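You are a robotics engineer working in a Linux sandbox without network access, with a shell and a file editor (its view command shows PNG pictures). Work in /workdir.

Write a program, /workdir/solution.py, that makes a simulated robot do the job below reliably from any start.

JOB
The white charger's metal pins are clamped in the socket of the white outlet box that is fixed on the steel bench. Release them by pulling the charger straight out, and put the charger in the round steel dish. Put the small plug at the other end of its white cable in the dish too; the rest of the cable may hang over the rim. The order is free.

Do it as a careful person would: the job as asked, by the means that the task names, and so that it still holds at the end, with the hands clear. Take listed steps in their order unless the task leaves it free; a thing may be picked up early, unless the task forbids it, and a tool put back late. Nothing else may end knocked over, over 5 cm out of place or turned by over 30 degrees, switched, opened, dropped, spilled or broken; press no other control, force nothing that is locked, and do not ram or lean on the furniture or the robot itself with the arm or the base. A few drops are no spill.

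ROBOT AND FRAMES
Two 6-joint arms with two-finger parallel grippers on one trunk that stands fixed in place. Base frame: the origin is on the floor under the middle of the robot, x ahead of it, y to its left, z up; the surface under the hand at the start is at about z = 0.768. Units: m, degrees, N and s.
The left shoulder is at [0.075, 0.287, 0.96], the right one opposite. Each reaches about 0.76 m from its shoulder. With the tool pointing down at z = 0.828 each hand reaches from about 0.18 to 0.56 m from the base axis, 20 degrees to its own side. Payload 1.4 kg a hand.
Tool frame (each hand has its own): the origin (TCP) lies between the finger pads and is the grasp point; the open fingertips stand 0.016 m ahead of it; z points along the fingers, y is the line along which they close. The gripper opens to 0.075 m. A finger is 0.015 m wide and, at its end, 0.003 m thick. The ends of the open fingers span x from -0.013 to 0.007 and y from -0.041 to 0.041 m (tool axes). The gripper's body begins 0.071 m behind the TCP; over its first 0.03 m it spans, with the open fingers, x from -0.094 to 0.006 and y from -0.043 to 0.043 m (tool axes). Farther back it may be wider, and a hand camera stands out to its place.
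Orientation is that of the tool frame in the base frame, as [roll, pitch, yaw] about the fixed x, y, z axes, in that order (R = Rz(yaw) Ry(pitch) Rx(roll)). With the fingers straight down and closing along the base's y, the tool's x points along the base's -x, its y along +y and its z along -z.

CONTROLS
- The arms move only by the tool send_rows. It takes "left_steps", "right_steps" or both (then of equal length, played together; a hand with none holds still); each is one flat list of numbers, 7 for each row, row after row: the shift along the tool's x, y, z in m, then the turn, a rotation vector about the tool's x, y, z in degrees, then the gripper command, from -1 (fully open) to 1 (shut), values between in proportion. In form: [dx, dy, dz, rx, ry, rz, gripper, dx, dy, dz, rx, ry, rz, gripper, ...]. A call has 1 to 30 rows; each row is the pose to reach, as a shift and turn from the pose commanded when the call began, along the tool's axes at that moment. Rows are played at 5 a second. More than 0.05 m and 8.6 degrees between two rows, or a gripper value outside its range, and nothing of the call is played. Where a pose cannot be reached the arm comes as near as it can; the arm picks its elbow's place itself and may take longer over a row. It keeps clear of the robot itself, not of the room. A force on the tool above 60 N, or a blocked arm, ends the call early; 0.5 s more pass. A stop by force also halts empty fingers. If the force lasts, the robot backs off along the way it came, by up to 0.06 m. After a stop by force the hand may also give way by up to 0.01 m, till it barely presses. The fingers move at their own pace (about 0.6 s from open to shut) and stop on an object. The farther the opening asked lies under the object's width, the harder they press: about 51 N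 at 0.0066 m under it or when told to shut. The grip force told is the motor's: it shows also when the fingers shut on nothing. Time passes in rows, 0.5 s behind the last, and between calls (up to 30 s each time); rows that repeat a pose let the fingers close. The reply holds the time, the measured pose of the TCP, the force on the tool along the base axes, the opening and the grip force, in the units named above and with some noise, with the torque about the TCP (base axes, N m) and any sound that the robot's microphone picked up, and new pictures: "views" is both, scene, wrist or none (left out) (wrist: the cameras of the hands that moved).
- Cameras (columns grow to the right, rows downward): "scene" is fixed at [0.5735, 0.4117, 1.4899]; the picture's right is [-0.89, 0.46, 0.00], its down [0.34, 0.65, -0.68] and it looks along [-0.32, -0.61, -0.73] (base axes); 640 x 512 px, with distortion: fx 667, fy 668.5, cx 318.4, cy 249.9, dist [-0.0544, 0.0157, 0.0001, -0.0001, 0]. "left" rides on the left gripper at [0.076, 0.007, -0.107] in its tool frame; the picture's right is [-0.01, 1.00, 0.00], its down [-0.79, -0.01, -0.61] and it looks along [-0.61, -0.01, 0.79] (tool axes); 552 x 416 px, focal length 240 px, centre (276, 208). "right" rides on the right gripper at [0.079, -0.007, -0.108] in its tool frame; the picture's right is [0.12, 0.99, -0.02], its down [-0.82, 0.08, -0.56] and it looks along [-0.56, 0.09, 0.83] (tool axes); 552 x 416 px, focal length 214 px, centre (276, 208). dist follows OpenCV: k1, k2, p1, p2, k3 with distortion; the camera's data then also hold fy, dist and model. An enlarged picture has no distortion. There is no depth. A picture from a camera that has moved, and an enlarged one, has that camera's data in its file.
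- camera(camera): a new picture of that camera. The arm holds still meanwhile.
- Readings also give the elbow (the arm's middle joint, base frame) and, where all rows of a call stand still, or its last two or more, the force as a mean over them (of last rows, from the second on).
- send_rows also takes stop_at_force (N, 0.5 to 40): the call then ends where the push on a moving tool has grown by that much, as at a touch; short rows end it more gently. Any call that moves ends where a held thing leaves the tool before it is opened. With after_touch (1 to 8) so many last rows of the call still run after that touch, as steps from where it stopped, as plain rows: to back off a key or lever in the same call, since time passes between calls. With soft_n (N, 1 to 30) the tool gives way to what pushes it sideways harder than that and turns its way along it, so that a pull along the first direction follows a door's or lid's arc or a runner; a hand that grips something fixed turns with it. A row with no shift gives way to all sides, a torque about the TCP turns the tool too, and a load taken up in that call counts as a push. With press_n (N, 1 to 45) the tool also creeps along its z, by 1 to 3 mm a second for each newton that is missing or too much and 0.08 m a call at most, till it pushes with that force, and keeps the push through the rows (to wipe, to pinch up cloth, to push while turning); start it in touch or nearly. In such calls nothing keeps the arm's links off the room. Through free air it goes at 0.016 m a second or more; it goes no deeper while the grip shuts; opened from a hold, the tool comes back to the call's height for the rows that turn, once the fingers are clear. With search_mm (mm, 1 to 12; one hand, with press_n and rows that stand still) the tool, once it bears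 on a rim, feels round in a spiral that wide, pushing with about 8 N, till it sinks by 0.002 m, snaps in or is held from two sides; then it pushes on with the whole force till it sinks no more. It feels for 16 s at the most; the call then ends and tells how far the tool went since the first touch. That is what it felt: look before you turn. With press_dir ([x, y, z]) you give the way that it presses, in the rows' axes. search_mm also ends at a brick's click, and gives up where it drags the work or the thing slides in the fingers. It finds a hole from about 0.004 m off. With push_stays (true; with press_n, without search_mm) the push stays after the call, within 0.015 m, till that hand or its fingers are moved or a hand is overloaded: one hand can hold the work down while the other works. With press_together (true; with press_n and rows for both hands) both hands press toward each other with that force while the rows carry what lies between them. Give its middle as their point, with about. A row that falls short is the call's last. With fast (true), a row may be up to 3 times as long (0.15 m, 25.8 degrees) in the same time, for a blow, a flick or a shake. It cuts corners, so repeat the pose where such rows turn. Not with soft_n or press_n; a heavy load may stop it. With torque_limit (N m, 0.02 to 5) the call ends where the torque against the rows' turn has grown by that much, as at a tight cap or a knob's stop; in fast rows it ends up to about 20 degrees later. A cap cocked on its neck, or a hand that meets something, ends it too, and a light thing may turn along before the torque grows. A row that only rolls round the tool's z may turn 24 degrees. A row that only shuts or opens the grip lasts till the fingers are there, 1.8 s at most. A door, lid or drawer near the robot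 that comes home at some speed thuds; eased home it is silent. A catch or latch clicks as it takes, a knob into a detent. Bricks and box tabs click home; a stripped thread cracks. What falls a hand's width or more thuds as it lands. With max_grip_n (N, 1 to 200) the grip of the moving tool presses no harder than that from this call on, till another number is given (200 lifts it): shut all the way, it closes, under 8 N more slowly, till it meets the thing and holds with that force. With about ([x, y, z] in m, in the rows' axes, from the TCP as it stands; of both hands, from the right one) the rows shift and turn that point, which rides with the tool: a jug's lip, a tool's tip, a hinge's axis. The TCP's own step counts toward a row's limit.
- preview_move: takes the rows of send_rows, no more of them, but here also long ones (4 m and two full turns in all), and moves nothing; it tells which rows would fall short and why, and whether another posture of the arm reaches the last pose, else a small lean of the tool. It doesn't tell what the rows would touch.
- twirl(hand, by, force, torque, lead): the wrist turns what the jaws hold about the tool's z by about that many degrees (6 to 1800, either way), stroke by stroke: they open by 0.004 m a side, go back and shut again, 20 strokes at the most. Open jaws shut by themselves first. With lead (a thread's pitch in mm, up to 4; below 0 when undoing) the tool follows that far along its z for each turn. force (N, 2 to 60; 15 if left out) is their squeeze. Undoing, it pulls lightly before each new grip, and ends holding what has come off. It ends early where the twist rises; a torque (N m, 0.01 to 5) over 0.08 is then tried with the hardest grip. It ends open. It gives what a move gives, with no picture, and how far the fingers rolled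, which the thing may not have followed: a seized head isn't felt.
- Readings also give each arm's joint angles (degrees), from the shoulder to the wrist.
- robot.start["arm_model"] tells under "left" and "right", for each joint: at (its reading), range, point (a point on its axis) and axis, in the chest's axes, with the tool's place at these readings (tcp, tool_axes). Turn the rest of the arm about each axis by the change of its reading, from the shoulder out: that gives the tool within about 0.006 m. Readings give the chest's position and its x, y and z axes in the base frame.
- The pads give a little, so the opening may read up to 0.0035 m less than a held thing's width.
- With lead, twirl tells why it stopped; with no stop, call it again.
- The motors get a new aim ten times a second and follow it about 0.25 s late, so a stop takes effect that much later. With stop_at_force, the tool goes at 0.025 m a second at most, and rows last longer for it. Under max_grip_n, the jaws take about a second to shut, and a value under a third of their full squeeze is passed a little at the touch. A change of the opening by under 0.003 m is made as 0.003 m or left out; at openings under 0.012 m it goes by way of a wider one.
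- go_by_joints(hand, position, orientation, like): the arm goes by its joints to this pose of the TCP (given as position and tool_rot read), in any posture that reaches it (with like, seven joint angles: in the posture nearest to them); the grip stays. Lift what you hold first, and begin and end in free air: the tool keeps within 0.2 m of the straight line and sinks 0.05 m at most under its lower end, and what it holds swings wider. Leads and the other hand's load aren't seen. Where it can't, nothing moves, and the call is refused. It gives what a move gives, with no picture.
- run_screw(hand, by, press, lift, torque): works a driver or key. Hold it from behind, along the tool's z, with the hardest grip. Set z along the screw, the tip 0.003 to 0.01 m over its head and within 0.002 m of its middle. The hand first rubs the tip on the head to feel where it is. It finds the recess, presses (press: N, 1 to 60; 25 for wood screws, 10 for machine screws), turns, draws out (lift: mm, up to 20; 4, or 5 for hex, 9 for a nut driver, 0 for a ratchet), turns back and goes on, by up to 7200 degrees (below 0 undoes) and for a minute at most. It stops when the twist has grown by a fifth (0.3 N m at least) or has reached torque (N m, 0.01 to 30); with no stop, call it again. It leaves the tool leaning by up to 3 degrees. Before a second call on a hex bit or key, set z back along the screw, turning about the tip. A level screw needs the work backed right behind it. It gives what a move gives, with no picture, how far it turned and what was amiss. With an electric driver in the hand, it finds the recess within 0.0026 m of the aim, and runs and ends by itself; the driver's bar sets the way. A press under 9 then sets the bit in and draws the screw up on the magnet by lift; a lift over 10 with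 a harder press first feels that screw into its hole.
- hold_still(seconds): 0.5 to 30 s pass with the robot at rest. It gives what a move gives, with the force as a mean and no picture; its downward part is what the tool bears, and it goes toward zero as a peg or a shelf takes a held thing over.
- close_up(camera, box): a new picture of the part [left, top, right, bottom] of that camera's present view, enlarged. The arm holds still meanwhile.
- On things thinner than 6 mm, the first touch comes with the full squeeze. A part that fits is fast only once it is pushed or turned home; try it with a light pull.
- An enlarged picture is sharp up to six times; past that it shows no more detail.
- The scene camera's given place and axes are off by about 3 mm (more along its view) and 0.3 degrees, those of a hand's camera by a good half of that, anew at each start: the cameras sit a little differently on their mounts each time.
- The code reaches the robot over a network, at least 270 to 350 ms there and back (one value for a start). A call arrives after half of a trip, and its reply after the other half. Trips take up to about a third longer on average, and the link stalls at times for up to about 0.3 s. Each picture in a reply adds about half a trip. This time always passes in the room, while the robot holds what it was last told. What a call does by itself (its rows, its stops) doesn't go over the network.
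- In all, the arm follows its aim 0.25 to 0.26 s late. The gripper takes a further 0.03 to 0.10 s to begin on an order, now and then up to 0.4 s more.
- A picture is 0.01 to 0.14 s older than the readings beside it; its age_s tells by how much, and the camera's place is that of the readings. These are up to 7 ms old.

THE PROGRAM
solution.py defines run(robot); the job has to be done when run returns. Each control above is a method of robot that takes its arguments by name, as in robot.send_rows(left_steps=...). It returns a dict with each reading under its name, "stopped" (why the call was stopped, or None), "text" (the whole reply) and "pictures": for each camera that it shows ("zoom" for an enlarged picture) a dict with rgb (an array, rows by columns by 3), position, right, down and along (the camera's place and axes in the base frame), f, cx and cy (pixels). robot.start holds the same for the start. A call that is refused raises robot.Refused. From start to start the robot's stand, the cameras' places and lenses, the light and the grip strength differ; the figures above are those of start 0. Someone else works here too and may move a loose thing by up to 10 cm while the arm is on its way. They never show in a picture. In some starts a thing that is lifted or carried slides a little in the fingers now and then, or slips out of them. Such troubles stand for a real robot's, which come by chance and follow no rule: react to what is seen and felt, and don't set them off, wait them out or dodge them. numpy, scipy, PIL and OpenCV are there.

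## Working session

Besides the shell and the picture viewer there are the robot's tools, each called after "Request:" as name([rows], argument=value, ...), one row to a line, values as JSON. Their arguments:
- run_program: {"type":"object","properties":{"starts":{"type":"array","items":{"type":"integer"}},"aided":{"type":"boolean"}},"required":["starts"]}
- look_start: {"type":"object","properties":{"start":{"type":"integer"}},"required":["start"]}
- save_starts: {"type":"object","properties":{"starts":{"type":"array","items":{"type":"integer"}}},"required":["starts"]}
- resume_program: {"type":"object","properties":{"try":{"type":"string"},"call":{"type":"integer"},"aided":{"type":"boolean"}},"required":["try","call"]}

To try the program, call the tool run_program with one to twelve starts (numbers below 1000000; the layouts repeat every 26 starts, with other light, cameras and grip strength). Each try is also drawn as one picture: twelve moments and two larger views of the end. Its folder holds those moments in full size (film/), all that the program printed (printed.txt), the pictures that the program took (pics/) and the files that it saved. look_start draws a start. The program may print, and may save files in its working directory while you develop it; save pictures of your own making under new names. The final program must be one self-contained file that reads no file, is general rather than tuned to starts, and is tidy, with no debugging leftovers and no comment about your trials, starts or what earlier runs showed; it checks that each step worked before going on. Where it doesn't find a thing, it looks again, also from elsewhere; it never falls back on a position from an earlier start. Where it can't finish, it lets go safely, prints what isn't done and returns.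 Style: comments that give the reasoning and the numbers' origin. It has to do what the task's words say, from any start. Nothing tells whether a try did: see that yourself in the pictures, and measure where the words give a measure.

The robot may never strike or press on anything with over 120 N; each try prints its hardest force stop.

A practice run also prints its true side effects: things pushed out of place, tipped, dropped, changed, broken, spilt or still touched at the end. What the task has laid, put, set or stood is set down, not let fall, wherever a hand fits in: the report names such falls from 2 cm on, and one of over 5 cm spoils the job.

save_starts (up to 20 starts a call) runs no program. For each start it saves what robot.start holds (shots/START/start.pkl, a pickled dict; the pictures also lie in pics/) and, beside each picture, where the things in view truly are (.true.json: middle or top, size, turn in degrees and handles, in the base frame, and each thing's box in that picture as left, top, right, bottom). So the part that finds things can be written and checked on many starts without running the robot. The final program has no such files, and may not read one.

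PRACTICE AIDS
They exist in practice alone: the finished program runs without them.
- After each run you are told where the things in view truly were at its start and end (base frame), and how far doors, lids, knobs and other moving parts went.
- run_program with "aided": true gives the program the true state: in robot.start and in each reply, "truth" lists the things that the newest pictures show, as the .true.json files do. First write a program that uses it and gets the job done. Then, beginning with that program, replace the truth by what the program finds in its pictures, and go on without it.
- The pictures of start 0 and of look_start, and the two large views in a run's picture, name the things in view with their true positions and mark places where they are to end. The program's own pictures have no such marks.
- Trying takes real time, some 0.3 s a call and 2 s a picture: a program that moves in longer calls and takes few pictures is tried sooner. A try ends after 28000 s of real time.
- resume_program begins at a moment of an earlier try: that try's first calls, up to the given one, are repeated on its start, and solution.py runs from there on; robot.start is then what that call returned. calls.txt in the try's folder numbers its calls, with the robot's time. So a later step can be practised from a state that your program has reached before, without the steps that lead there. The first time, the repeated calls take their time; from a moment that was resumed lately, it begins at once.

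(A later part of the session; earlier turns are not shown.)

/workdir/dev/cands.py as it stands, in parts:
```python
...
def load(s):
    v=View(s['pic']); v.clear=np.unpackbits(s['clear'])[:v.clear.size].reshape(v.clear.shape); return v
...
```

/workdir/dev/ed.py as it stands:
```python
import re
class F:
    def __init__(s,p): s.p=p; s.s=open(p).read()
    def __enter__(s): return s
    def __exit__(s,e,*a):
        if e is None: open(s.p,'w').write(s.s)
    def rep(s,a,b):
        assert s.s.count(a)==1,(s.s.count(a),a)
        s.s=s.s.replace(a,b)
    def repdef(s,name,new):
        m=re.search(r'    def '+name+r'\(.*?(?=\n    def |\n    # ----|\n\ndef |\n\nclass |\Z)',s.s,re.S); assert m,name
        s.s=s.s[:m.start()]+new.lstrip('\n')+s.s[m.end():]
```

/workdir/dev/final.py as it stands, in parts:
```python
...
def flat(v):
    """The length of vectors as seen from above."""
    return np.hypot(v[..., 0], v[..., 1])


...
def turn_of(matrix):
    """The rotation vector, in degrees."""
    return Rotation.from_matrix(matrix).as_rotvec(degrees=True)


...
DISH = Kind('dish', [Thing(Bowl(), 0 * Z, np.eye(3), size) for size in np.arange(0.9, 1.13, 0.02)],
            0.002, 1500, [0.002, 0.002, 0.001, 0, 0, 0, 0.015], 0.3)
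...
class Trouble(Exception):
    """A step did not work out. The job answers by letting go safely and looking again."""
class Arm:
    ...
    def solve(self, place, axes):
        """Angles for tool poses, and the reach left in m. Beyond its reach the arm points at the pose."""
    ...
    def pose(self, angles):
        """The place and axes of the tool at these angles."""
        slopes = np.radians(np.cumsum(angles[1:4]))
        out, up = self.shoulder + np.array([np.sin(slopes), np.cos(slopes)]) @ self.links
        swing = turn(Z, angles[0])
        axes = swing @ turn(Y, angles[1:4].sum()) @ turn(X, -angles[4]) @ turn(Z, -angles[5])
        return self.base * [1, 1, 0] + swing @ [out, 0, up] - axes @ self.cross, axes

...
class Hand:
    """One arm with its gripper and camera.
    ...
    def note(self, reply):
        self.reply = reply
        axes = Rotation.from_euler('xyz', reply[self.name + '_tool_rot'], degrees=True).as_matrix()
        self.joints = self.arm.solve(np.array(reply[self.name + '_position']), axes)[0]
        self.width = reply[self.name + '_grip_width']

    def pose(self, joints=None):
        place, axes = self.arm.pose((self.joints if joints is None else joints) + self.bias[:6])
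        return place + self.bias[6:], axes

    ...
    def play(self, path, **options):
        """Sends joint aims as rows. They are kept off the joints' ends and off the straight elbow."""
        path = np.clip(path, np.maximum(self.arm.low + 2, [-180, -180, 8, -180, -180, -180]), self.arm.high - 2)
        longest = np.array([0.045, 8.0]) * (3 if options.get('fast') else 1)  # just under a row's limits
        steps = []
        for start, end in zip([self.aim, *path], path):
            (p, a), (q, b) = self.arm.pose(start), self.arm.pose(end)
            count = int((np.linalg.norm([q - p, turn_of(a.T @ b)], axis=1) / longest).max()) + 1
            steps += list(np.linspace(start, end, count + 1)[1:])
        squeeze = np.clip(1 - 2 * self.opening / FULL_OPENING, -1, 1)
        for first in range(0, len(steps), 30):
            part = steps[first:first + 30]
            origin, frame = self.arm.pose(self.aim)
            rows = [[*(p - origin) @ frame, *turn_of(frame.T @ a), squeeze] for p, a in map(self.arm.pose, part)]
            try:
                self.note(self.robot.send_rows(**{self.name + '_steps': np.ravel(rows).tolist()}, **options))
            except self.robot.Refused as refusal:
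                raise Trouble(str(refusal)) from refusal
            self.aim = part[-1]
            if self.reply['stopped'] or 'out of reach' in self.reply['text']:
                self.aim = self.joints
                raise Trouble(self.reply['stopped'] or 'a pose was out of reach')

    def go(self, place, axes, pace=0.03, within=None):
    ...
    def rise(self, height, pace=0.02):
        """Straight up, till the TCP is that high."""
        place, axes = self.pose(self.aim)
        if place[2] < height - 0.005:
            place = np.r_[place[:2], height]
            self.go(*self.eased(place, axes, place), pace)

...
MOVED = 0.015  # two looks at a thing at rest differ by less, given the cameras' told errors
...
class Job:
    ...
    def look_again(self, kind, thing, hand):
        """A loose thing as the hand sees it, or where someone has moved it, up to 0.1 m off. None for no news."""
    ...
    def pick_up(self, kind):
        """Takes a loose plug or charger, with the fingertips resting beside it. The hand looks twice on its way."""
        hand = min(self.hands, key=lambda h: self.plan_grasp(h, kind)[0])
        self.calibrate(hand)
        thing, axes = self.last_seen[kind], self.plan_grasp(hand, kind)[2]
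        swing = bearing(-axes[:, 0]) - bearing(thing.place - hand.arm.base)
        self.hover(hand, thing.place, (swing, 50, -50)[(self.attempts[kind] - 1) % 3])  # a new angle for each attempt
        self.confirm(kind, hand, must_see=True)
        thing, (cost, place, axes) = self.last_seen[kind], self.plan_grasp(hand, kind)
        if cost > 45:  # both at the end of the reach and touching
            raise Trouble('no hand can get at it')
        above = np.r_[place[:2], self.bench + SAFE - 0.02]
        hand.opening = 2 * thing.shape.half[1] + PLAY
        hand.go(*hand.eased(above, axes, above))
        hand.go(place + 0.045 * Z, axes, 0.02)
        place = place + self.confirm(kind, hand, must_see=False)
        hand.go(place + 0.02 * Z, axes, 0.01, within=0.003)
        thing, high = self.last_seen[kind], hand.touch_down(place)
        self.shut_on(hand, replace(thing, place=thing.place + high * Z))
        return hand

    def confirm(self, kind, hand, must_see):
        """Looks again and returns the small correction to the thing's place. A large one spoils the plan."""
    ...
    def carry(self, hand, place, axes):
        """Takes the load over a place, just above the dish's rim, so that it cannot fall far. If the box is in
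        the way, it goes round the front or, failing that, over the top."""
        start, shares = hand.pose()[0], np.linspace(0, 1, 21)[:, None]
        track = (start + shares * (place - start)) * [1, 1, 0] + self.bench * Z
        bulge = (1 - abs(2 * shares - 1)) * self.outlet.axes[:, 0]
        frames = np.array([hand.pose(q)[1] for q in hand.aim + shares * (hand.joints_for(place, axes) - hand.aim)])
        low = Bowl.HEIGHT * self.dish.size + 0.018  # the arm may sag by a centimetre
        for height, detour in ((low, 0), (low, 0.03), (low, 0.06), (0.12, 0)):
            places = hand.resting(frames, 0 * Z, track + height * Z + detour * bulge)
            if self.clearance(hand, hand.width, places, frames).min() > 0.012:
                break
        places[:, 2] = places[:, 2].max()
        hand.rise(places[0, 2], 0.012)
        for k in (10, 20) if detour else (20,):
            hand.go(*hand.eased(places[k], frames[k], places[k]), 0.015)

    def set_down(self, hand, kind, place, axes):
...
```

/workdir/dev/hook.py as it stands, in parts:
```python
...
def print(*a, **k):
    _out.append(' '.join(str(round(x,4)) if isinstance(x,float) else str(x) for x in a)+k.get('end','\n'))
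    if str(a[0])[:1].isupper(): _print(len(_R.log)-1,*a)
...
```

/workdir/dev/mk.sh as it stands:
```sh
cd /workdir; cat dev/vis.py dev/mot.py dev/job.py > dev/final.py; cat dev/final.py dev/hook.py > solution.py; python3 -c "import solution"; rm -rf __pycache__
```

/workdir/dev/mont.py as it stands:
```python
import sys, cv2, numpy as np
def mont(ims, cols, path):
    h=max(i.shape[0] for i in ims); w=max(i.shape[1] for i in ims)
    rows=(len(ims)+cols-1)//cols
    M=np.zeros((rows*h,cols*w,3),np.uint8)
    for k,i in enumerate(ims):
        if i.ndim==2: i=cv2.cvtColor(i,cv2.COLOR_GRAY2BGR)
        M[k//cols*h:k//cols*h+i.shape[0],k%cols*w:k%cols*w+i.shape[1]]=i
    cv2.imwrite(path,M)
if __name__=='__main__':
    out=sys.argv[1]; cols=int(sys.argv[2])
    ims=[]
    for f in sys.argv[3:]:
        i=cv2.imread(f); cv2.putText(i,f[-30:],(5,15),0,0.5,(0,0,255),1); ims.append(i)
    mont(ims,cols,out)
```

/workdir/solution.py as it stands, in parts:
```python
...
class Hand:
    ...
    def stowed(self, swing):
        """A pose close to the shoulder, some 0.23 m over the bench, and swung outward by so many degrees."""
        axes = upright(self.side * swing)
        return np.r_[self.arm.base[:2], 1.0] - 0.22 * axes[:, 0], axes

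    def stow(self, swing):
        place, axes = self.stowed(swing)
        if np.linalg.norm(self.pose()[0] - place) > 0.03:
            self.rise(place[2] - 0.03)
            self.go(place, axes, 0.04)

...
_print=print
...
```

```bash
cd /workdir && cut -c1-150 runs/036_start3037/trace.txt | sed -n 1,50p; OMP_NUM_THREADS=1 python3 -B - <<'E'
import pickle,numpy as np
L=pickle.load(open('runs/036_start3037/log.pkl','rb'))
for i in list(range(27,44))+list(range(49,56))+list(range(133,149)):
    n,k,r=L[i]
    if n=='send_rows': print(i,r.get('right_position'),r.get('right_contact_force'),r['right_joint angles'])
print(L[41][2]['text'][:900])
E
```

```text
1 park 35 -35
3-3 search outlet box 0.6 scene 0.49 at [418.3 -97.9 769.1] yaw 129
1 outlet 0.54 full
5-8 search dish 0.6 scene 0.67 at [583.2  31.5 771.5] yaw -0
9-9 search plug 0.6 scene 0.54 at [465.2  53.1 774.6] yaw -179
10 choose left plug 0.0
10 choose right plug 0.0
11 sight right 0.55 [-1.1  2.8 -2.4  4.5 -1.2 -1.8] [ 5.9 -0.5  2.2] miss [ 6.4 23.2  7.6] [ 3.4 -4.1  3. ] box at [420.2 -96.9 771.4] yaw 129
12 choose right plug 0.0
13-13 search plug 0.02 right 0.47 at [464.7  55.2 774.6] yaw -179
14 choose right plug 0.0
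16-16 search plug 0.02 right 0.38 at [463.4  55.5 774.6] yaw 179
19 touch_down 7 1.7 rad 1.4 hd/roll/lean [ 0.6 -0.2 35.8]
26 shut right 0.0106 hd/roll/lean [ 0.5 -0.1 35.8]
28 choose right plug 1.8
28 carry calls 2 height 0.077
30-30 search dish 0.02 right 0.52 at [580.4  26.7 771.9] yaw 0
32 touch_down 9 -0.1 rad 3.1 hd/roll/lean [-9.8  0.7 45.8]
With the plug: a pose was out of reach.
42 park 35 -37
42 outlet 0.54 full
45 park 35 -37
46-47 search dish 0.6 scene 0.67 at [583.2  31.5 771.5] yaw 0
48 park 35 -37
49-49 search plug 0.06 scene 0.62 at [597.1   8.9 787.1] yaw 169
50 park 35 -37
51 choose left charger 1765.3
51 choose right charger 4.4
58 sight right 0.62 [-0.7  2.   0.3  2.9 -1.5 -2.1] [ 6.3 -0.7  3.2] miss [5.9 3.4 4.9] [ 0.8  0.2 -0.1] box at [420.2 -96.9 771.4] yaw 129
65 sight right 0.58 [-0.6  1.9  0.4  2.9 -1.7 -2.1] [ 6.6 -0.7  3.1] miss [-0.8 -0.  -0.8] [ 0.2  0.4 -0.2] box at [420.2 -96.9 771.4] yaw 129
73 shut right 0.0373 hd/roll/lean [129.    0.1   4.1]
   heard 81 pop
75 pull tugs 6
83 choose right charger 24.5
83 choose right charger 0.8
83 carry calls 2 height 0.05
90 touch_down 9 1.9 rad 1.6 hd/roll/lean [129.3  -0.9   4.6]
101 park 35 -37
101 outlet 0.54 empty
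104 park 35 -37
105-106 search dish 0.6 scene 0.65 at [582.9  31.5 771.3] yaw 0
107 park 35 -37
108-108 search plug 0.06 scene 0.62 at [597.1   8.9 787.1] yaw 169
109 park 35 -37
110 park 35 -37
111-111 search charger 0.6 scene 0.6 at [341.1  -3.7 784.4] yaw 131
112 park 35 -37
113 choose left charger 0.0
113 choose right charger 0.0
113 choose right charger 0.0
27 [0.4504, 0.0744, 0.8039] [-4.8, -4.4, 6.4] [48.3, 48.7, 0.0, 80.9, 19.3, 114.0, 38.9]
28 [0.444, 0.0668, 0.8475] [0.3, -0.1, -1.6] [48.2, 44.5, 0.0, 76.9, 29.9, 113.9, 38.8]
29 [0.5865, 0.0299, 0.8684] [-6.0, -4.6, -0.2] [37.5, 58.9, 0.0, 51.1, 29.9, 119.1, 34.9]
31 [0.5836, 0.0251, 0.8412] [3.1, 3.0, 1.1] [37.3, 59.5, 0.0, 56.0, 25.1, 119.1, 34.7]
32 [0.5837, 0.0251, 0.838] [1.3, 1.9, 1.0] [37.3, 59.6, 0.0, 56.7, 24.2, 119.1, 34.7]
33 [0.5848, 0.0255, 0.8363] [2.0, 2.9, 1.5] [37.3, 59.6, 0.0, 57.2, 23.2, 119.1, 34.6]
34 [0.5839, 0.0248, 0.8309] [-0.1, 1.1, 1.3] [37.3, 59.7, 0.0, 58.2, 22.1, 119.1, 34.7]
35 [0.5836, 0.0238, 0.8254] [-4.6, -2.3, 0.4] [37.2, 60.0, 0.0, 58.8, 21.3, 119.1, 34.7]
36 [0.5831, 0.0237, 0.8207] [-5.4, -4.1, 1.9] [37.2, 60.5, 0.0, 58.8, 21.1, 119.1, 34.7]
37 [0.5853, 0.0257, 0.8219] [3.0, 1.9, 1.6] [37.3, 60.7, 0.0, 58.6, 20.4, 119.2, 34.5]
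38 [0.5868, 0.0265, 0.8203] [2.7, 2.6, 3.8] [37.3, 60.9, 0.0, 58.9, 19.4, 119.3, 34.4]
39 [0.5866, 0.0263, 0.8195] [-3.8, -2.5, 3.8] [37.4, 60.9, 0.0, 59.0, 19.4, 119.5, 34.5]
40 [0.5866, 0.0264, 0.8195] [-4.1, -3.4, 4.4] [37.4, 60.9, 0.0, 59.0, 19.4, 119.5, 34.5]
41 [0.5876, 0.0286, 0.8238] [0.5, 0.3, 0.5] [37.5, 60.7, 0.0, 58.7, 19.2, 119.5, 34.4]
42 [0.5786, 0.0176, 0.9516] [0.1, 1.1, -2.6] [37.2, 46.0, 0.0, 59.4, 27.9, 119.6, 34.0]
43 [0.2368, -0.4345, 0.9667] [-1.6, 1.8, -2.1] [-37.1, -5.8, 0.0, 112.4, 68.5, 88.9, -4.8]
50 [0.2368, -0.4345, 0.9667] [-2.5, 2.4, -2.1] [-37.1, -5.8, 0.0, 112.4, 68.5, 88.9, -4.8]
51 [0.3905, -0.0684, 0.9592] [-2.7, -3.0, -1.1] [40.7, 23.8, 0.0, 80.3, 70.5, 88.6, -90.6]
52 [0.3813, -0.051, 0.8849] [-0.2, -0.8, 1.5] [42.0, 26.5, 0.0, 93.1, 54.5, 85.1, -89.9]
53 [0.375, -0.049, 0.8757] [-1.1, -0.6, 0.0] [42.5, 28.3, 0.0, 92.3, 55.7, 84.5, -89.6]
54 [0.3757, -0.0489, 0.8815] [-2.2, -2.4, -2.0] [42.5, 28.3, 0.0, 91.0, 57.3, 84.5, -89.6]
55 [0.3754, -0.0478, 0.8862] [-0.8, -1.8, -1.9] [42.6, 28.2, 0.0, 90.0, 58.4, 84.6, -89.0]
133 [0.3273, 0.0239, 0.7955] [-2.6, -3.6, 7.6] [57.6, 44.1, 0.0, 87.2, 54.6, 121.7, 108.3]
134 [0.3249, 0.0221, 0.7951] [-1.9, -1.5, 6.5] [57.7, 44.4, 0.0, 86.9, 55.6, 121.8, 108.4]
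135 [0.3244, 0.0223, 0.795] [-2.0, -4.4, 7.8] [57.8, 44.4, 0.0, 86.9, 55.6, 121.9, 108.4]
137 [0.3216, 0.0168, 0.8215] [0.4, 0.1, -2.3] [57.8, 42.0, 0.0, 84.7, 61.9, 121.9, 108.6]
139 [0.4133, 0.0305, 0.8371] [-3.8, -3.7, 0.5] [48.6, 43.3, 0.0, 78.7, 46.5, 120.4, 81.2]
141 [0.4513, 0.0364, 0.8396] [-1.6, -1.6, 0.8] [45.7, 45.5, 0.0, 75.5, 39.9, 119.1, 70.6]
143 [0.4795, 0.0423, 0.8382] [-6.2, -3.9, 0.9] [43.8, 48.8, 0.0, 70.9, 36.1, 117.8, 60.5]
145 [0.5185, 0.047, 0.8377] [-7.0, -3.5, 0.5] [41.6, 52.4, 0.0, 66.5, 29.5, 117.0, 50.9]
147 [0.57, 0.0552, 0.8399] [-6.3, -5.5, -0.3] [39.6, 58.8, 0.0, 58.1, 22.1, 117.0, 38.8]
time: 69.6
left_position: [0.2369, 0.4254, 1.0]
left_tool_rot: [179.7, -0.1, -145.0]
left_contact_force: [-2.0, -1.4, -2.3]
left_mean force: [-2.49, -2.24, -2.04]
left_moment: [0.03, 0.03, 0.07]
left_grip_width: 0.0749
left_grip_force: 0.1
left_joint angles: [-35.1, -2.2, 0.0, 102.2, 80.1, 90.3, -0.1]
left_elbow: [0.068, 0.3062, 1.224]
right_position: [0.5876, 0.0286, 0.8238]
right_tool_rot: [174.0, 49.0, 168.9]
right_contact_force: [0.5, 0.3, 0.5]
right_mean force: [0.36, 0.05, -0.52]
right_moment: [-0.02, -0.01, 0.03]
right_grip_width: 0.0234
right_grip_force: 0.1
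right_joint angles: [37.5, 60.7, 0.0, 58.7, 19.2, 119.5, 34.4]
right_elbow: [0.2589, -0.1481, 1.089]
right hand out of reach, approached as far as the arm can: row 1 (row 1: the arm can't take that pose from this posture; short by 0.0 m and 3.0 degrees)
right joints allow a turn about the tool's z of: [80.0, -150.0]
chest pos
```

```bash
cd /workdir && cat > dev/aimtrack.py <<'E'
import sys; sys.path.insert(0,'dev')
import pickle, numpy as np
from final import *
np.set_printoptions(precision=1,suppress=True,linewidth=200)
def track(d,name):
    L=pickle.load(open(d+'/log.pkl','rb'))
    class R: start=L[0][2]
    h=Hand(R,name); p,a=h.arm.pose(h.aim)
    for i,(n,k,r) in enumerate(L):
        if n=='send_rows' and name+'_steps' in k:
            row=np.array(k[name+'_steps']).reshape(-1,7)[-1]
            p,a=p+a@row[:3],a@Rotation.from_rotvec(row[3:6],degrees=True).as_matrix()
            h.note(r); q,b=h.arm.pose(h.joints)
            yield i,h,p,a,q,b,r
if __name__=='__main__':
    for i,h,p,a,q,b,r in track(sys.argv[1],sys.argv[2]):
        if int(sys.argv[3])<=i<=int(sys.argv[4]):
            print(i,'aim',h.arm.solve(p,a)[0],'lag',h.joints-h.arm.solve(p,a)[0],(q-p)*1000,[l for l in r['text'].split('\n') if 'reach' in l or 'command' in l])
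    print(h.arm.low,h.arm.high)
E
OMP_NUM_THREADS=1 python3 -B dev/aimtrack.py runs/036_start3037 right 26 52; python3 -B - <<'E'
import pickle
L=pickle.load(open('runs/036_start3037/log.pkl','rb'))
print(L[41][2]['text'][880:]); print([k for k in L[41][2] if 'left' not in k])
E
```

```text
26 aim [ 48.3  50.5  68.   31.8 -23.7 -39.1] lag [ 0.  -1.7 -1.1  1.4 -0.3  0.2] [ 4.5  3.9 19.4] []
27 aim [ 48.2  50.7  67.6  31.8 -23.6 -39.1] lag [ 0.1 -1.9 -0.7  1.3 -0.4  0.2] [ 3.2  3.2 19.5] []
28 aim [ 48.2  43.6  62.2  44.4 -23.6 -39.1] lag [ 0.   0.9  0.9 -0.6 -0.3  0.3] [ -2.2  -3.2 -11.9] []
29 aim [ 37.3  59.7  36.6  44.1 -29.4 -34.6] lag [ 0.2 -0.7  0.5 -0.3  0.4 -0.3] [-1.5  3.1  4.2] []
31 aim [ 37.1  59.4  43.   37.9 -29.3 -34.4] lag [ 0.3  0.1 -0.8  1.   0.2 -0.3] [-1.7  3.1  2. ] []
32 aim [ 37.1  59.8  43.4  37.2 -29.3 -34.4] lag [ 0.3 -0.2 -0.7  0.9  0.2 -0.3] [-1.4  3.2  4. ] []
33 aim [ 37.1  60.2  43.8  36.5 -29.3 -34.4] lag [ 0.2 -0.6 -0.5  0.4  0.3 -0.2] [-0.1  3.8  7.5] []
34 aim [ 37.1  60.6  44.2  36.1 -29.3 -34.4] lag [ 0.2 -0.8  0.2 -0.2  0.2 -0.3] [-0.1  3.8  7.8] []
35 aim [ 37.1  61.   44.5  35.4 -29.3 -34.4] lag [ 0.2 -0.9  0.4 -0.3  0.2 -0.2] [-0.2  2.9  7.5] []
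36 aim [ 37.1  61.5  44.8  34.6 -29.3 -34.4] lag [ 0.2 -0.9  0.1  0.4  0.1 -0.3] [-1.   2.6  7.5] []
37 aim [ 37.1  61.9  45.   33.7 -29.3 -34.4] lag [ 0.3 -1.2 -0.2  0.5  0.1 -0.1] [ 0.5  4.1 13.3] []
38 aim [ 37.1  62.4  45.3  33.4 -29.3 -34.4] lag [ 0.3 -1.5 -0.2 -0.1 -0.   0. ] [ 3.   5.6 17.4] []
39 aim [ 37.1  62.9  45.4  33.4 -29.3 -34.4] lag [ 0.3 -1.9 -0.4 -0.2 -0.1 -0. ] [ 4.8  6.9 23.1] []
40 aim [ 37.1  62.9  45.4  33.4 -29.3 -34.4] lag [ 0.3 -1.9 -0.4 -0.2 -0.1 -0. ] [ 4.8  7.  23.1] []
41 aim [ 37.1  62.9  45.4  33.4 -29.3 -34.4] lag [ 0.4 -2.2 -0.6 -0.4 -0.3 -0. ] [ 5.8  9.2 27.4] ["right hand out of reach, approached as far as the arm can: row 1 (row 1: the arm can't take that pose from this posture; short by 0.0 m and 3.0 degrees)"]
42 aim [ 37.2  52.3  30.5  52.9 -29.9 -34.1] lag [  0.   -6.3  15.3 -11.4   0.3   0.1] [ -7.7  -4.5 -11.5] []
43 aim [-32.9  -4.   90.1  90.3  -1.9   0.7] lag [-4.2 -1.7  8.6 -8.1  2.9  4. ] [ -8.3  -7.7 -31.5] []
45 aim [-32.9  -4.   90.1  90.3  -1.9   0.7] lag [-4.2 -1.7  8.6 -8.1  2.9  4. ] [ -8.3  -7.7 -31.5] []
48 aim [-32.9  -4.   90.1  90.3  -1.9   0.7] lag [-4.2 -1.7  8.6 -8.1  2.9  4. ] [ -8.3  -7.7 -31.5] []
50 aim [-32.9  -4.   90.1  90.3  -1.9   0.7] lag [-4.2 -1.7  8.6 -8.1  2.9  4. ] [ -8.3  -7.7 -31.5] []
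51 aim [40.7 30.3 54.5 93.5  1.7 91. ] lag [-0.1 -6.6 12.2 -9.3 -0.2 -0.4] [ -7.6  -7.8 -10.1] []
52 aim [41.9 30.6 71.7 75.9  5.7 89.7] lag [-0.  -4.1  7.7 -7.6 -0.8  0.2] [-0.7 -4.  -4.9] []
[-148.   -88.   -11.8  -74.2  -88.  -118. ] [173.  118.  161.2 101.8  88.  118. ]
0, -150.0]
chest position: [-0.0001, 0.0001, 0.9599]
chest axes: [[1.0, 0.0, 0.0], [0.0, 1.0, 0.0], [0.0, 0.0, 1.0]]
['stopped', 'text', 'time', 'right_position', 'right_tool_rot', 'right_contact_force', 'right_mean force', 'right_moment', 'right_grip_width', 'right_grip_force', 'right_joint angles', 'right_elbow', 'right hand out of reach, approached as far as the arm can', "right joints allow a turn about the tool's z of", 'chest position', 'chest axes', 'truth', 'pictures']
```

```bash
cd /workdir && cat > dev/aimstat.py <<'E'
import sys; sys.path.insert(0,'dev')
from aimtrack import *
import glob,re
for d in sorted(sum((glob.glob(f'runs/{a}_start*') for a in sys.argv[1:]),[])):
    ends=[int(m[1])+int(m[2])-1 for m in re.finditer(r'(\d+) carry calls (\d+)',open(d+'/trace.txt').read())]
    starts=[int(m[1]) for m in re.finditer(r'(\d+) carry calls (\d+)',open(d+'/trace.txt').read())]
    out=d[5:]+' '
    for name in ('left','right'):
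        st=[];ca=[];an=0
        for i,h,p,a,q,b,r in track(d,name):
            an+=('out of reach' in r['text']) or bool(r['stopped'])
            if q[2]>0.96 and flat(q-h.arm.base)<0.25: st.append((np.linalg.norm(q-p)*1000,np.linalg.norm(turn_of(b@a.T))))
            if i in ends or i in starts: ca.append(round((q-p)[2]*1000))
        if ca: out+=f'| {name[0]} an{an} stow max {np.max(st,0)} last {np.array(st[-1])} carry dz {ca} '
    print(out)
E
OMP_NUM_THREADS=1 python3 -B dev/aimstat.py 026 025 032
```

```text
025_start2025 | r an0 stow max [5.3 0.7] last [1.5 0.5] carry dz [-10, -6, -1, -7] 
025_start2026 | l an0 stow max [3.  0.5] last [2.2 0.5] carry dz [-11, 5] | r an0 stow max [2.6 0.6] last [1.8 0.4] carry dz [-11, -7] 
025_start2027 | r an0 stow max [2.3 0.7] last [2.1 0.7] carry dz [-6, -6, -13, -7] 
025_start2034 | l an0 stow max [5.5 0.6] last [2.9 0.2] carry dz [-12, 5, -12, 4] 
025_start2038 | l an0 stow max [2.4 0.8] last [2.4 0.8] carry dz [-9, -5, -2, -6] 
025_start2041 | l an0 stow max [3.1 0.5] last [3.1 0.3] carry dz [-12, -7, -15, -1] 
025_start2060 | l an0 stow max [3.4 0.5] last [1.4 0.4] carry dz [-8, -2, 1, 2] 
025_start2064 | l an0 stow max [5.9 0.6] last [5.9 0.6] carry dz [-11, -7, 0, -7] 
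025_start2067 | l an0 stow max [4.3 0.9] last [4.3 0.3] carry dz [-12, -7, -12, -5] 
025_start2086 | l an0 stow max [3.  0.7] last [3.  0.3] carry dz [-9, -7, -1, 2] 
025_start2090 | l an0 stow max [3.8 0.6] last [3.8 0.3] carry dz [-10, -7, -1, -3] 
025_start2093 | l an0 stow max [3.6 0.9] last [3.6 0.9] carry dz [-13, -4, -15, 2] 
026_start2042 | l an0 stow max [4.7 0.8] last [1.1 0.7] carry dz [-6, 5] | r an0 stow max [3.9 0.7] last [3.  0.5] carry dz [-7, 2] 
026_start2043 | l an0 stow max [4.5 0.6] last [4.5 0.6] carry dz [-7, 5, -9, 3] | r an0 stow max [3.  0.6] last [2.1 0.6] carry dz [-10, -6] 
026_start2044 | l an0 stow max [3.1 0.7] last [3.1 0.7] carry dz [-7, 4] | r an0 stow max [4.4 0.8] last [4.4 0.4] carry dz [-10, -4, -8, 3] 
026_start2046 | l an0 stow max [4.  0.6] last [3.8 0.6] carry dz [-8, 4, -7, 5] | r an0 stow max [1.6 1. ] last [1.4 0.7] carry dz [-12, -1] 
026_start2049 | r an0 stow max [2.1 0.8] last [2.1 0.6] carry dz [-12, 6, -9, -4, -9, 1] 
026_start2050 | l an0 stow max [4.  0.7] last [4.  0.5] carry dz [-9, 4] | r an0 stow max [2.6 0.6] last [2.6 0.4] carry dz [-8, 3] 
026_start2070 | l an0 stow max [3.  0.5] last [1.6 0.3] carry dz [-6, 4, -8, 3, -6] | r an0 stow max [2.2 0.5] last [2.2 0.5] carry dz [-10, 2] 
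026_start2075 | r an0 stow max [3.2 0.6] last [2.3 0.6] carry dz [-11, 6, -4, -2, -9, 1] 
032_start108 | l an0 stow max [3.5 0.5] last [2.4 0.5] carry dz [-13, 4] | r an0 stow max [2.7 0.8] last [1.9 0.3] carry dz [-8, -4, -2, -5] 
032_start109 | l an0 stow max [2.5 0.4] last [2.5 0.3] carry dz [-11, 4, -11, 4] | r an0 stow max [3.2 0.5] last [2.3 0.3] carry dz [-10, -8] 
032_start111 | l an0 stow max [3.3 0.5] last [1.8 0.4] carry dz [-11, 5] | r an0 stow max [4.2 0.7] last [3.9 0.4] carry dz [-8, -2, -5, -5] 
032_start112 | l an0 stow max [4.6 0.5] last [4.6 0.4] carry dz [-14, 4] | r an0 stow max [4.6 0.8] last [4.5 0.5] carry dz [-7, -4, 0, -4] 
032_start115 | r an0 stow max [3.7 0.9] last [3.7 0.5] carry dz [-9, -5, -2, -4, -8, 2] 
032_start117 | l an0 stow max [6.6 0.8] last [3.1 0.5] carry dz [-15, -11, -12, 6, -11, -9] 
```

```bash
cd /workdir && sh dev/mk.sh && cat >> solution.py <<'E'
def _run(robot):
    h=Hand(robot,'right'); r0=h.reply; j0=h.joints
    r=robot.go_by_joints(hand='right',position=r0['right_position'],orientation=r0['right_tool_rot'],like=r0['right_joint angles'])
    _print(r0['time'],r0['right_position'],r['time'],r['right_position'],r['stopped'],r['right_grip_width'],r['text'][-300:])
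    h.note(r); h.aim=j0; h.stow(35); _print((h.pose()[0]-h.stowed(35)[0])*1000,turn_of(h.pose()[1]@h.stowed(35)[1].T))
E
```

```text
(no output)
```

Request:
resume_program(try="036_start3037", call=41, aided=true)

```text
start 3037: the program crashed; ended at 70 s after 0 calls; force stops 0; side effects: the hand isn't clear of usb plug; picture: runs/037_start3037/film.png
truly, at the start (base frame, m): 
truly, at the end (base frame, m): 
cpu 0
Traceback (most recent call last):
  File "solution.py", line 1224, in run
    _run(_R)
    ~~~~^^^^
  File "solution.py", line 1233, in _run
    h=Hand(robot,'right'); r0=h.reply; j0=h.joints
  File "solution.py", line 548, in __init__
    self.picture = robot.start['pictures'][name]
                   ~~~~~~~~~~~~~~~~~~~~~~~^^^^^^
KeyError: 'right'
```

```bash
cd /workdir && sed -i "s/^    h=Hand(robot,'right'); r0=h.reply/    robot.start['pictures']=robot.camera(camera='right')['pictures']; h=Hand(robot,'right'); r0=h.reply/" solution.py && tail -5 solution.py | cut -c1-100
```

```text
def _run(robot):
    robot.start['pictures']=robot.camera(camera='right')['pictures']; h=Hand(robot,'right'); r0=h.re
    r=robot.go_by_joints(hand='right',position=r0['right_position'],orientation=r0['right_tool_rot']
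    _print(r0['time'],r0['right_position'],r['time'],r['right_position'],r['stopped'],r['right_grip_
    h.note(r); h.aim=j0; h.stow(35); _print((h.pose()[0]-h.stowed(35)[0])*1000,turn_of(h.pose()[1]@h
```

Request:
resume_program(try="036_start3037", call=41, aided=true)

```text
start 3037: the program ran to its end; ended at 78 s after 4 calls; force stops 0; side effects: none; picture: runs/038_start3037/film.png
truly, at the start (base frame, m): 
truly, at the end (base frame, m): 
69.6 [0.5876, 0.0285, 0.8237] 71.0 [0.5875, 0.0286, 0.8237] None 0.0234 .0, 0.5, 0.1]
right_moment: [0.01, 0.0, -0.01]
right_grip_width: 0.0234
right_grip_force: 0.1
right_joint angles: [37.5, 60.7, 0.0, 58.7, 19.2, 119.5, 34.5]
right_elbow: [0.2591, -0.1482, 1.089]
chest position: [-0.0001, 0.0001, 0.9599]
chest axes: [[1.0, 0.0, 0.0], [0.0, 1.0, 0.0], [0.0, 0.0, 1.0]]
[-1.6 -0.4 -1.2] [-0.7  0.1 -0.1]
cpu 0
```

```bash
cd /workdir && PYTHONPATH=dev python3 -B - <<'E'
from ed import F
with F('dev/mot.py') as f:
    f.rep('''                self.aim = self.joints
                raise Trouble(self.reply['stopped'] or 'a pose was out of reach')
''','''                self.reset_aim()
                raise Trouble(self.reply['stopped'] or 'a pose was out of reach')

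    def reset_aim(self):
        """Rows count from the commanded pose, which is not told once the robot has departed from them.
        A move by joints to where the hand already stands makes it known again."""
        position, rotation, angles = (self.reply[f'{self.name}_{k}'] for k in ('position', 'tool_rot', 'joint angles'))
        with suppress(self.robot.Refused):
            self.robot.go_by_joints(hand=self.name, position=position, orientation=rotation, like=angles)
        self.aim = self.joints
''')
with F('dev/job.py') as f:
    f.rep('''        hand.rise(places[0, 2], 0.012)
''','''        hand.rise(places[0, 2], 0.012)
        places[:, 2] += max(places[0, 2] - 0.01 - hand.pose()[0][2], 0)  # any sag beyond that is made up for
        hand.rise(places[0, 2], 0.012)
''')
E
sh dev/mk.sh; awk 'length>120' dev/final.py; python3 - <<'E'
import cv2,numpy as np
a=cv2.imread('runs/034_start3028/film.png')[:600]; b=cv2.imread('runs/034_start3032/film.png')
cv2.imwrite('dev/m0.png',np.vstack([a,b[:600]]))
E
```

```text
(no output)
```

View /workdir/dev/m0.png

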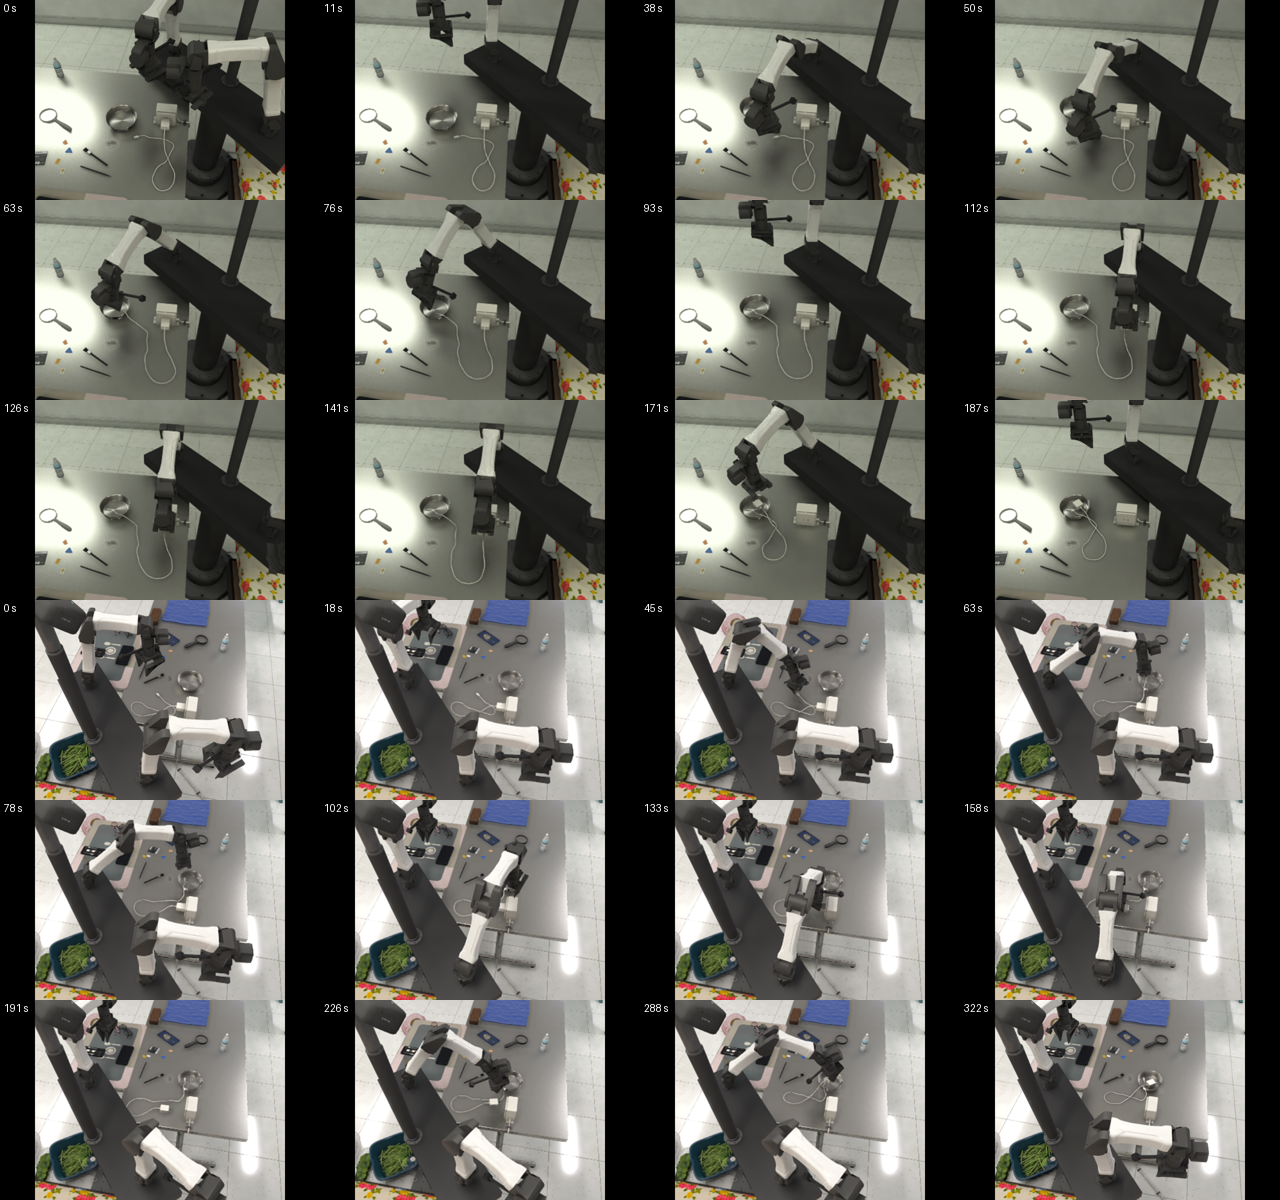

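```bash
cd /workdir && PYTHONPATH=dev python3 -B - <<'E'
from ed import F
with F('dev/job.py') as f:
    f.rep('''        self.confirm(kind, hand, must_see=True)
''','''        dish = self.look_again(DISH, self.dish, hand)
        if dish and flat(dish.place - self.dish.place) > 2 * MOVED:  # it may now stand in the fingers' way
            self.dish = dish
        self.confirm(kind, hand, must_see=True)
''')
E
sh dev/mk.sh; awk 'length>120' dev/final.py; cp dev/final.py solution.py; cp dev/final.py dev/sol_039.py; python3 -B -c "import solution"; md5sum solution.py; cat dev/last.py
```

```text
0150d5cd86e38b192c77da112463ca54  solution.py
import sys; sys.path.insert(0,'dev')
import cv2,glob,numpy as np
from mont import mont
ims=[]
for d in sorted(glob.glob(f'runs/{sys.argv[1]}*')):
    f=sorted(glob.glob(d+'/pics/*.png'))[-1]; im=cv2.imread(f); h,w=im.shape[:2]
    im=cv2.resize(im,(375,300),interpolation=cv2.INTER_AREA); cv2.putText(im,d[9:],(5,15),0,0.5,(0,0,255),1); ims.append(im)
mont(ims,int(sys.argv[2]) if len(sys.argv)>2 else 5,'dev/m0.png')
```

Request:
run_program(starts=[3037,3028,3032])

```text
start 3037: the program ran to its end; ended at 236 s after 130 calls; force stops 0; side effects: none; picture: runs/039_start3037/film.png
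truly, at the start (base frame, m): 
truly, at the end (base frame, m):

start 3028: the program ran to its end; ended at 183 s after 93 calls; force stops 0; side effects: none; picture: runs/039_start3028/film.png
truly, at the start (base frame, m): white charger middle [0.35, -0.023, 0.818], turned 135.0 degrees; steel parts dish middle [0.477, -0.186, 0.788], turned 135.0 degrees; charging plug middle [0.476, -0.075, 0.769], turned -111.0 degrees; white charging lead middle [0.451, 0.085, 0.772]; small dust brush middle [0.669, -0.1, 0.77], turned -74.0 degrees
truly, at the end (base frame, m): white charger middle [0.438, -0.286, 0.795], turned 179.0 degrees; steel parts dish middle [0.457, -0.279, 0.788], turned 133.0 degrees; charging plug middle [0.488, -0.294, 0.786], turned -151.0 degrees; spray button middle [0.567, -0.67, 0.89], slid to -0.0 (shut 0.0, open 0.005); white charging lead middle [0.489, -0.121, 0.781]; screen cleaner bottle middle [0.567, -0.67, 0.821], turned 151.0 degrees
truly, parts that move: spray button slides from 0 (shut) to 5 (open) mm: -0 at the start, -0 to -0 on the way, -0 at the end

start 3032: the program ran to its end; ended at 257 s after 132 calls; force stops 0; side effects: none; picture: runs/039_start3032/film.png
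truly, at the start (base frame, m): 
truly, at the end (base frame, m):
```

```bash
cd /workdir && md5sum solution.py dev/final.py && python3 dev/last.py 039 3 && wc -l solution.py && ls
```

```text
0150d5cd86e38b192c77da112463ca54  solution.py
0150d5cd86e38b192c77da112463ca54  dev/final.py
1184 solution.py
dev
pics
runs
shots
solution.py
start0
```

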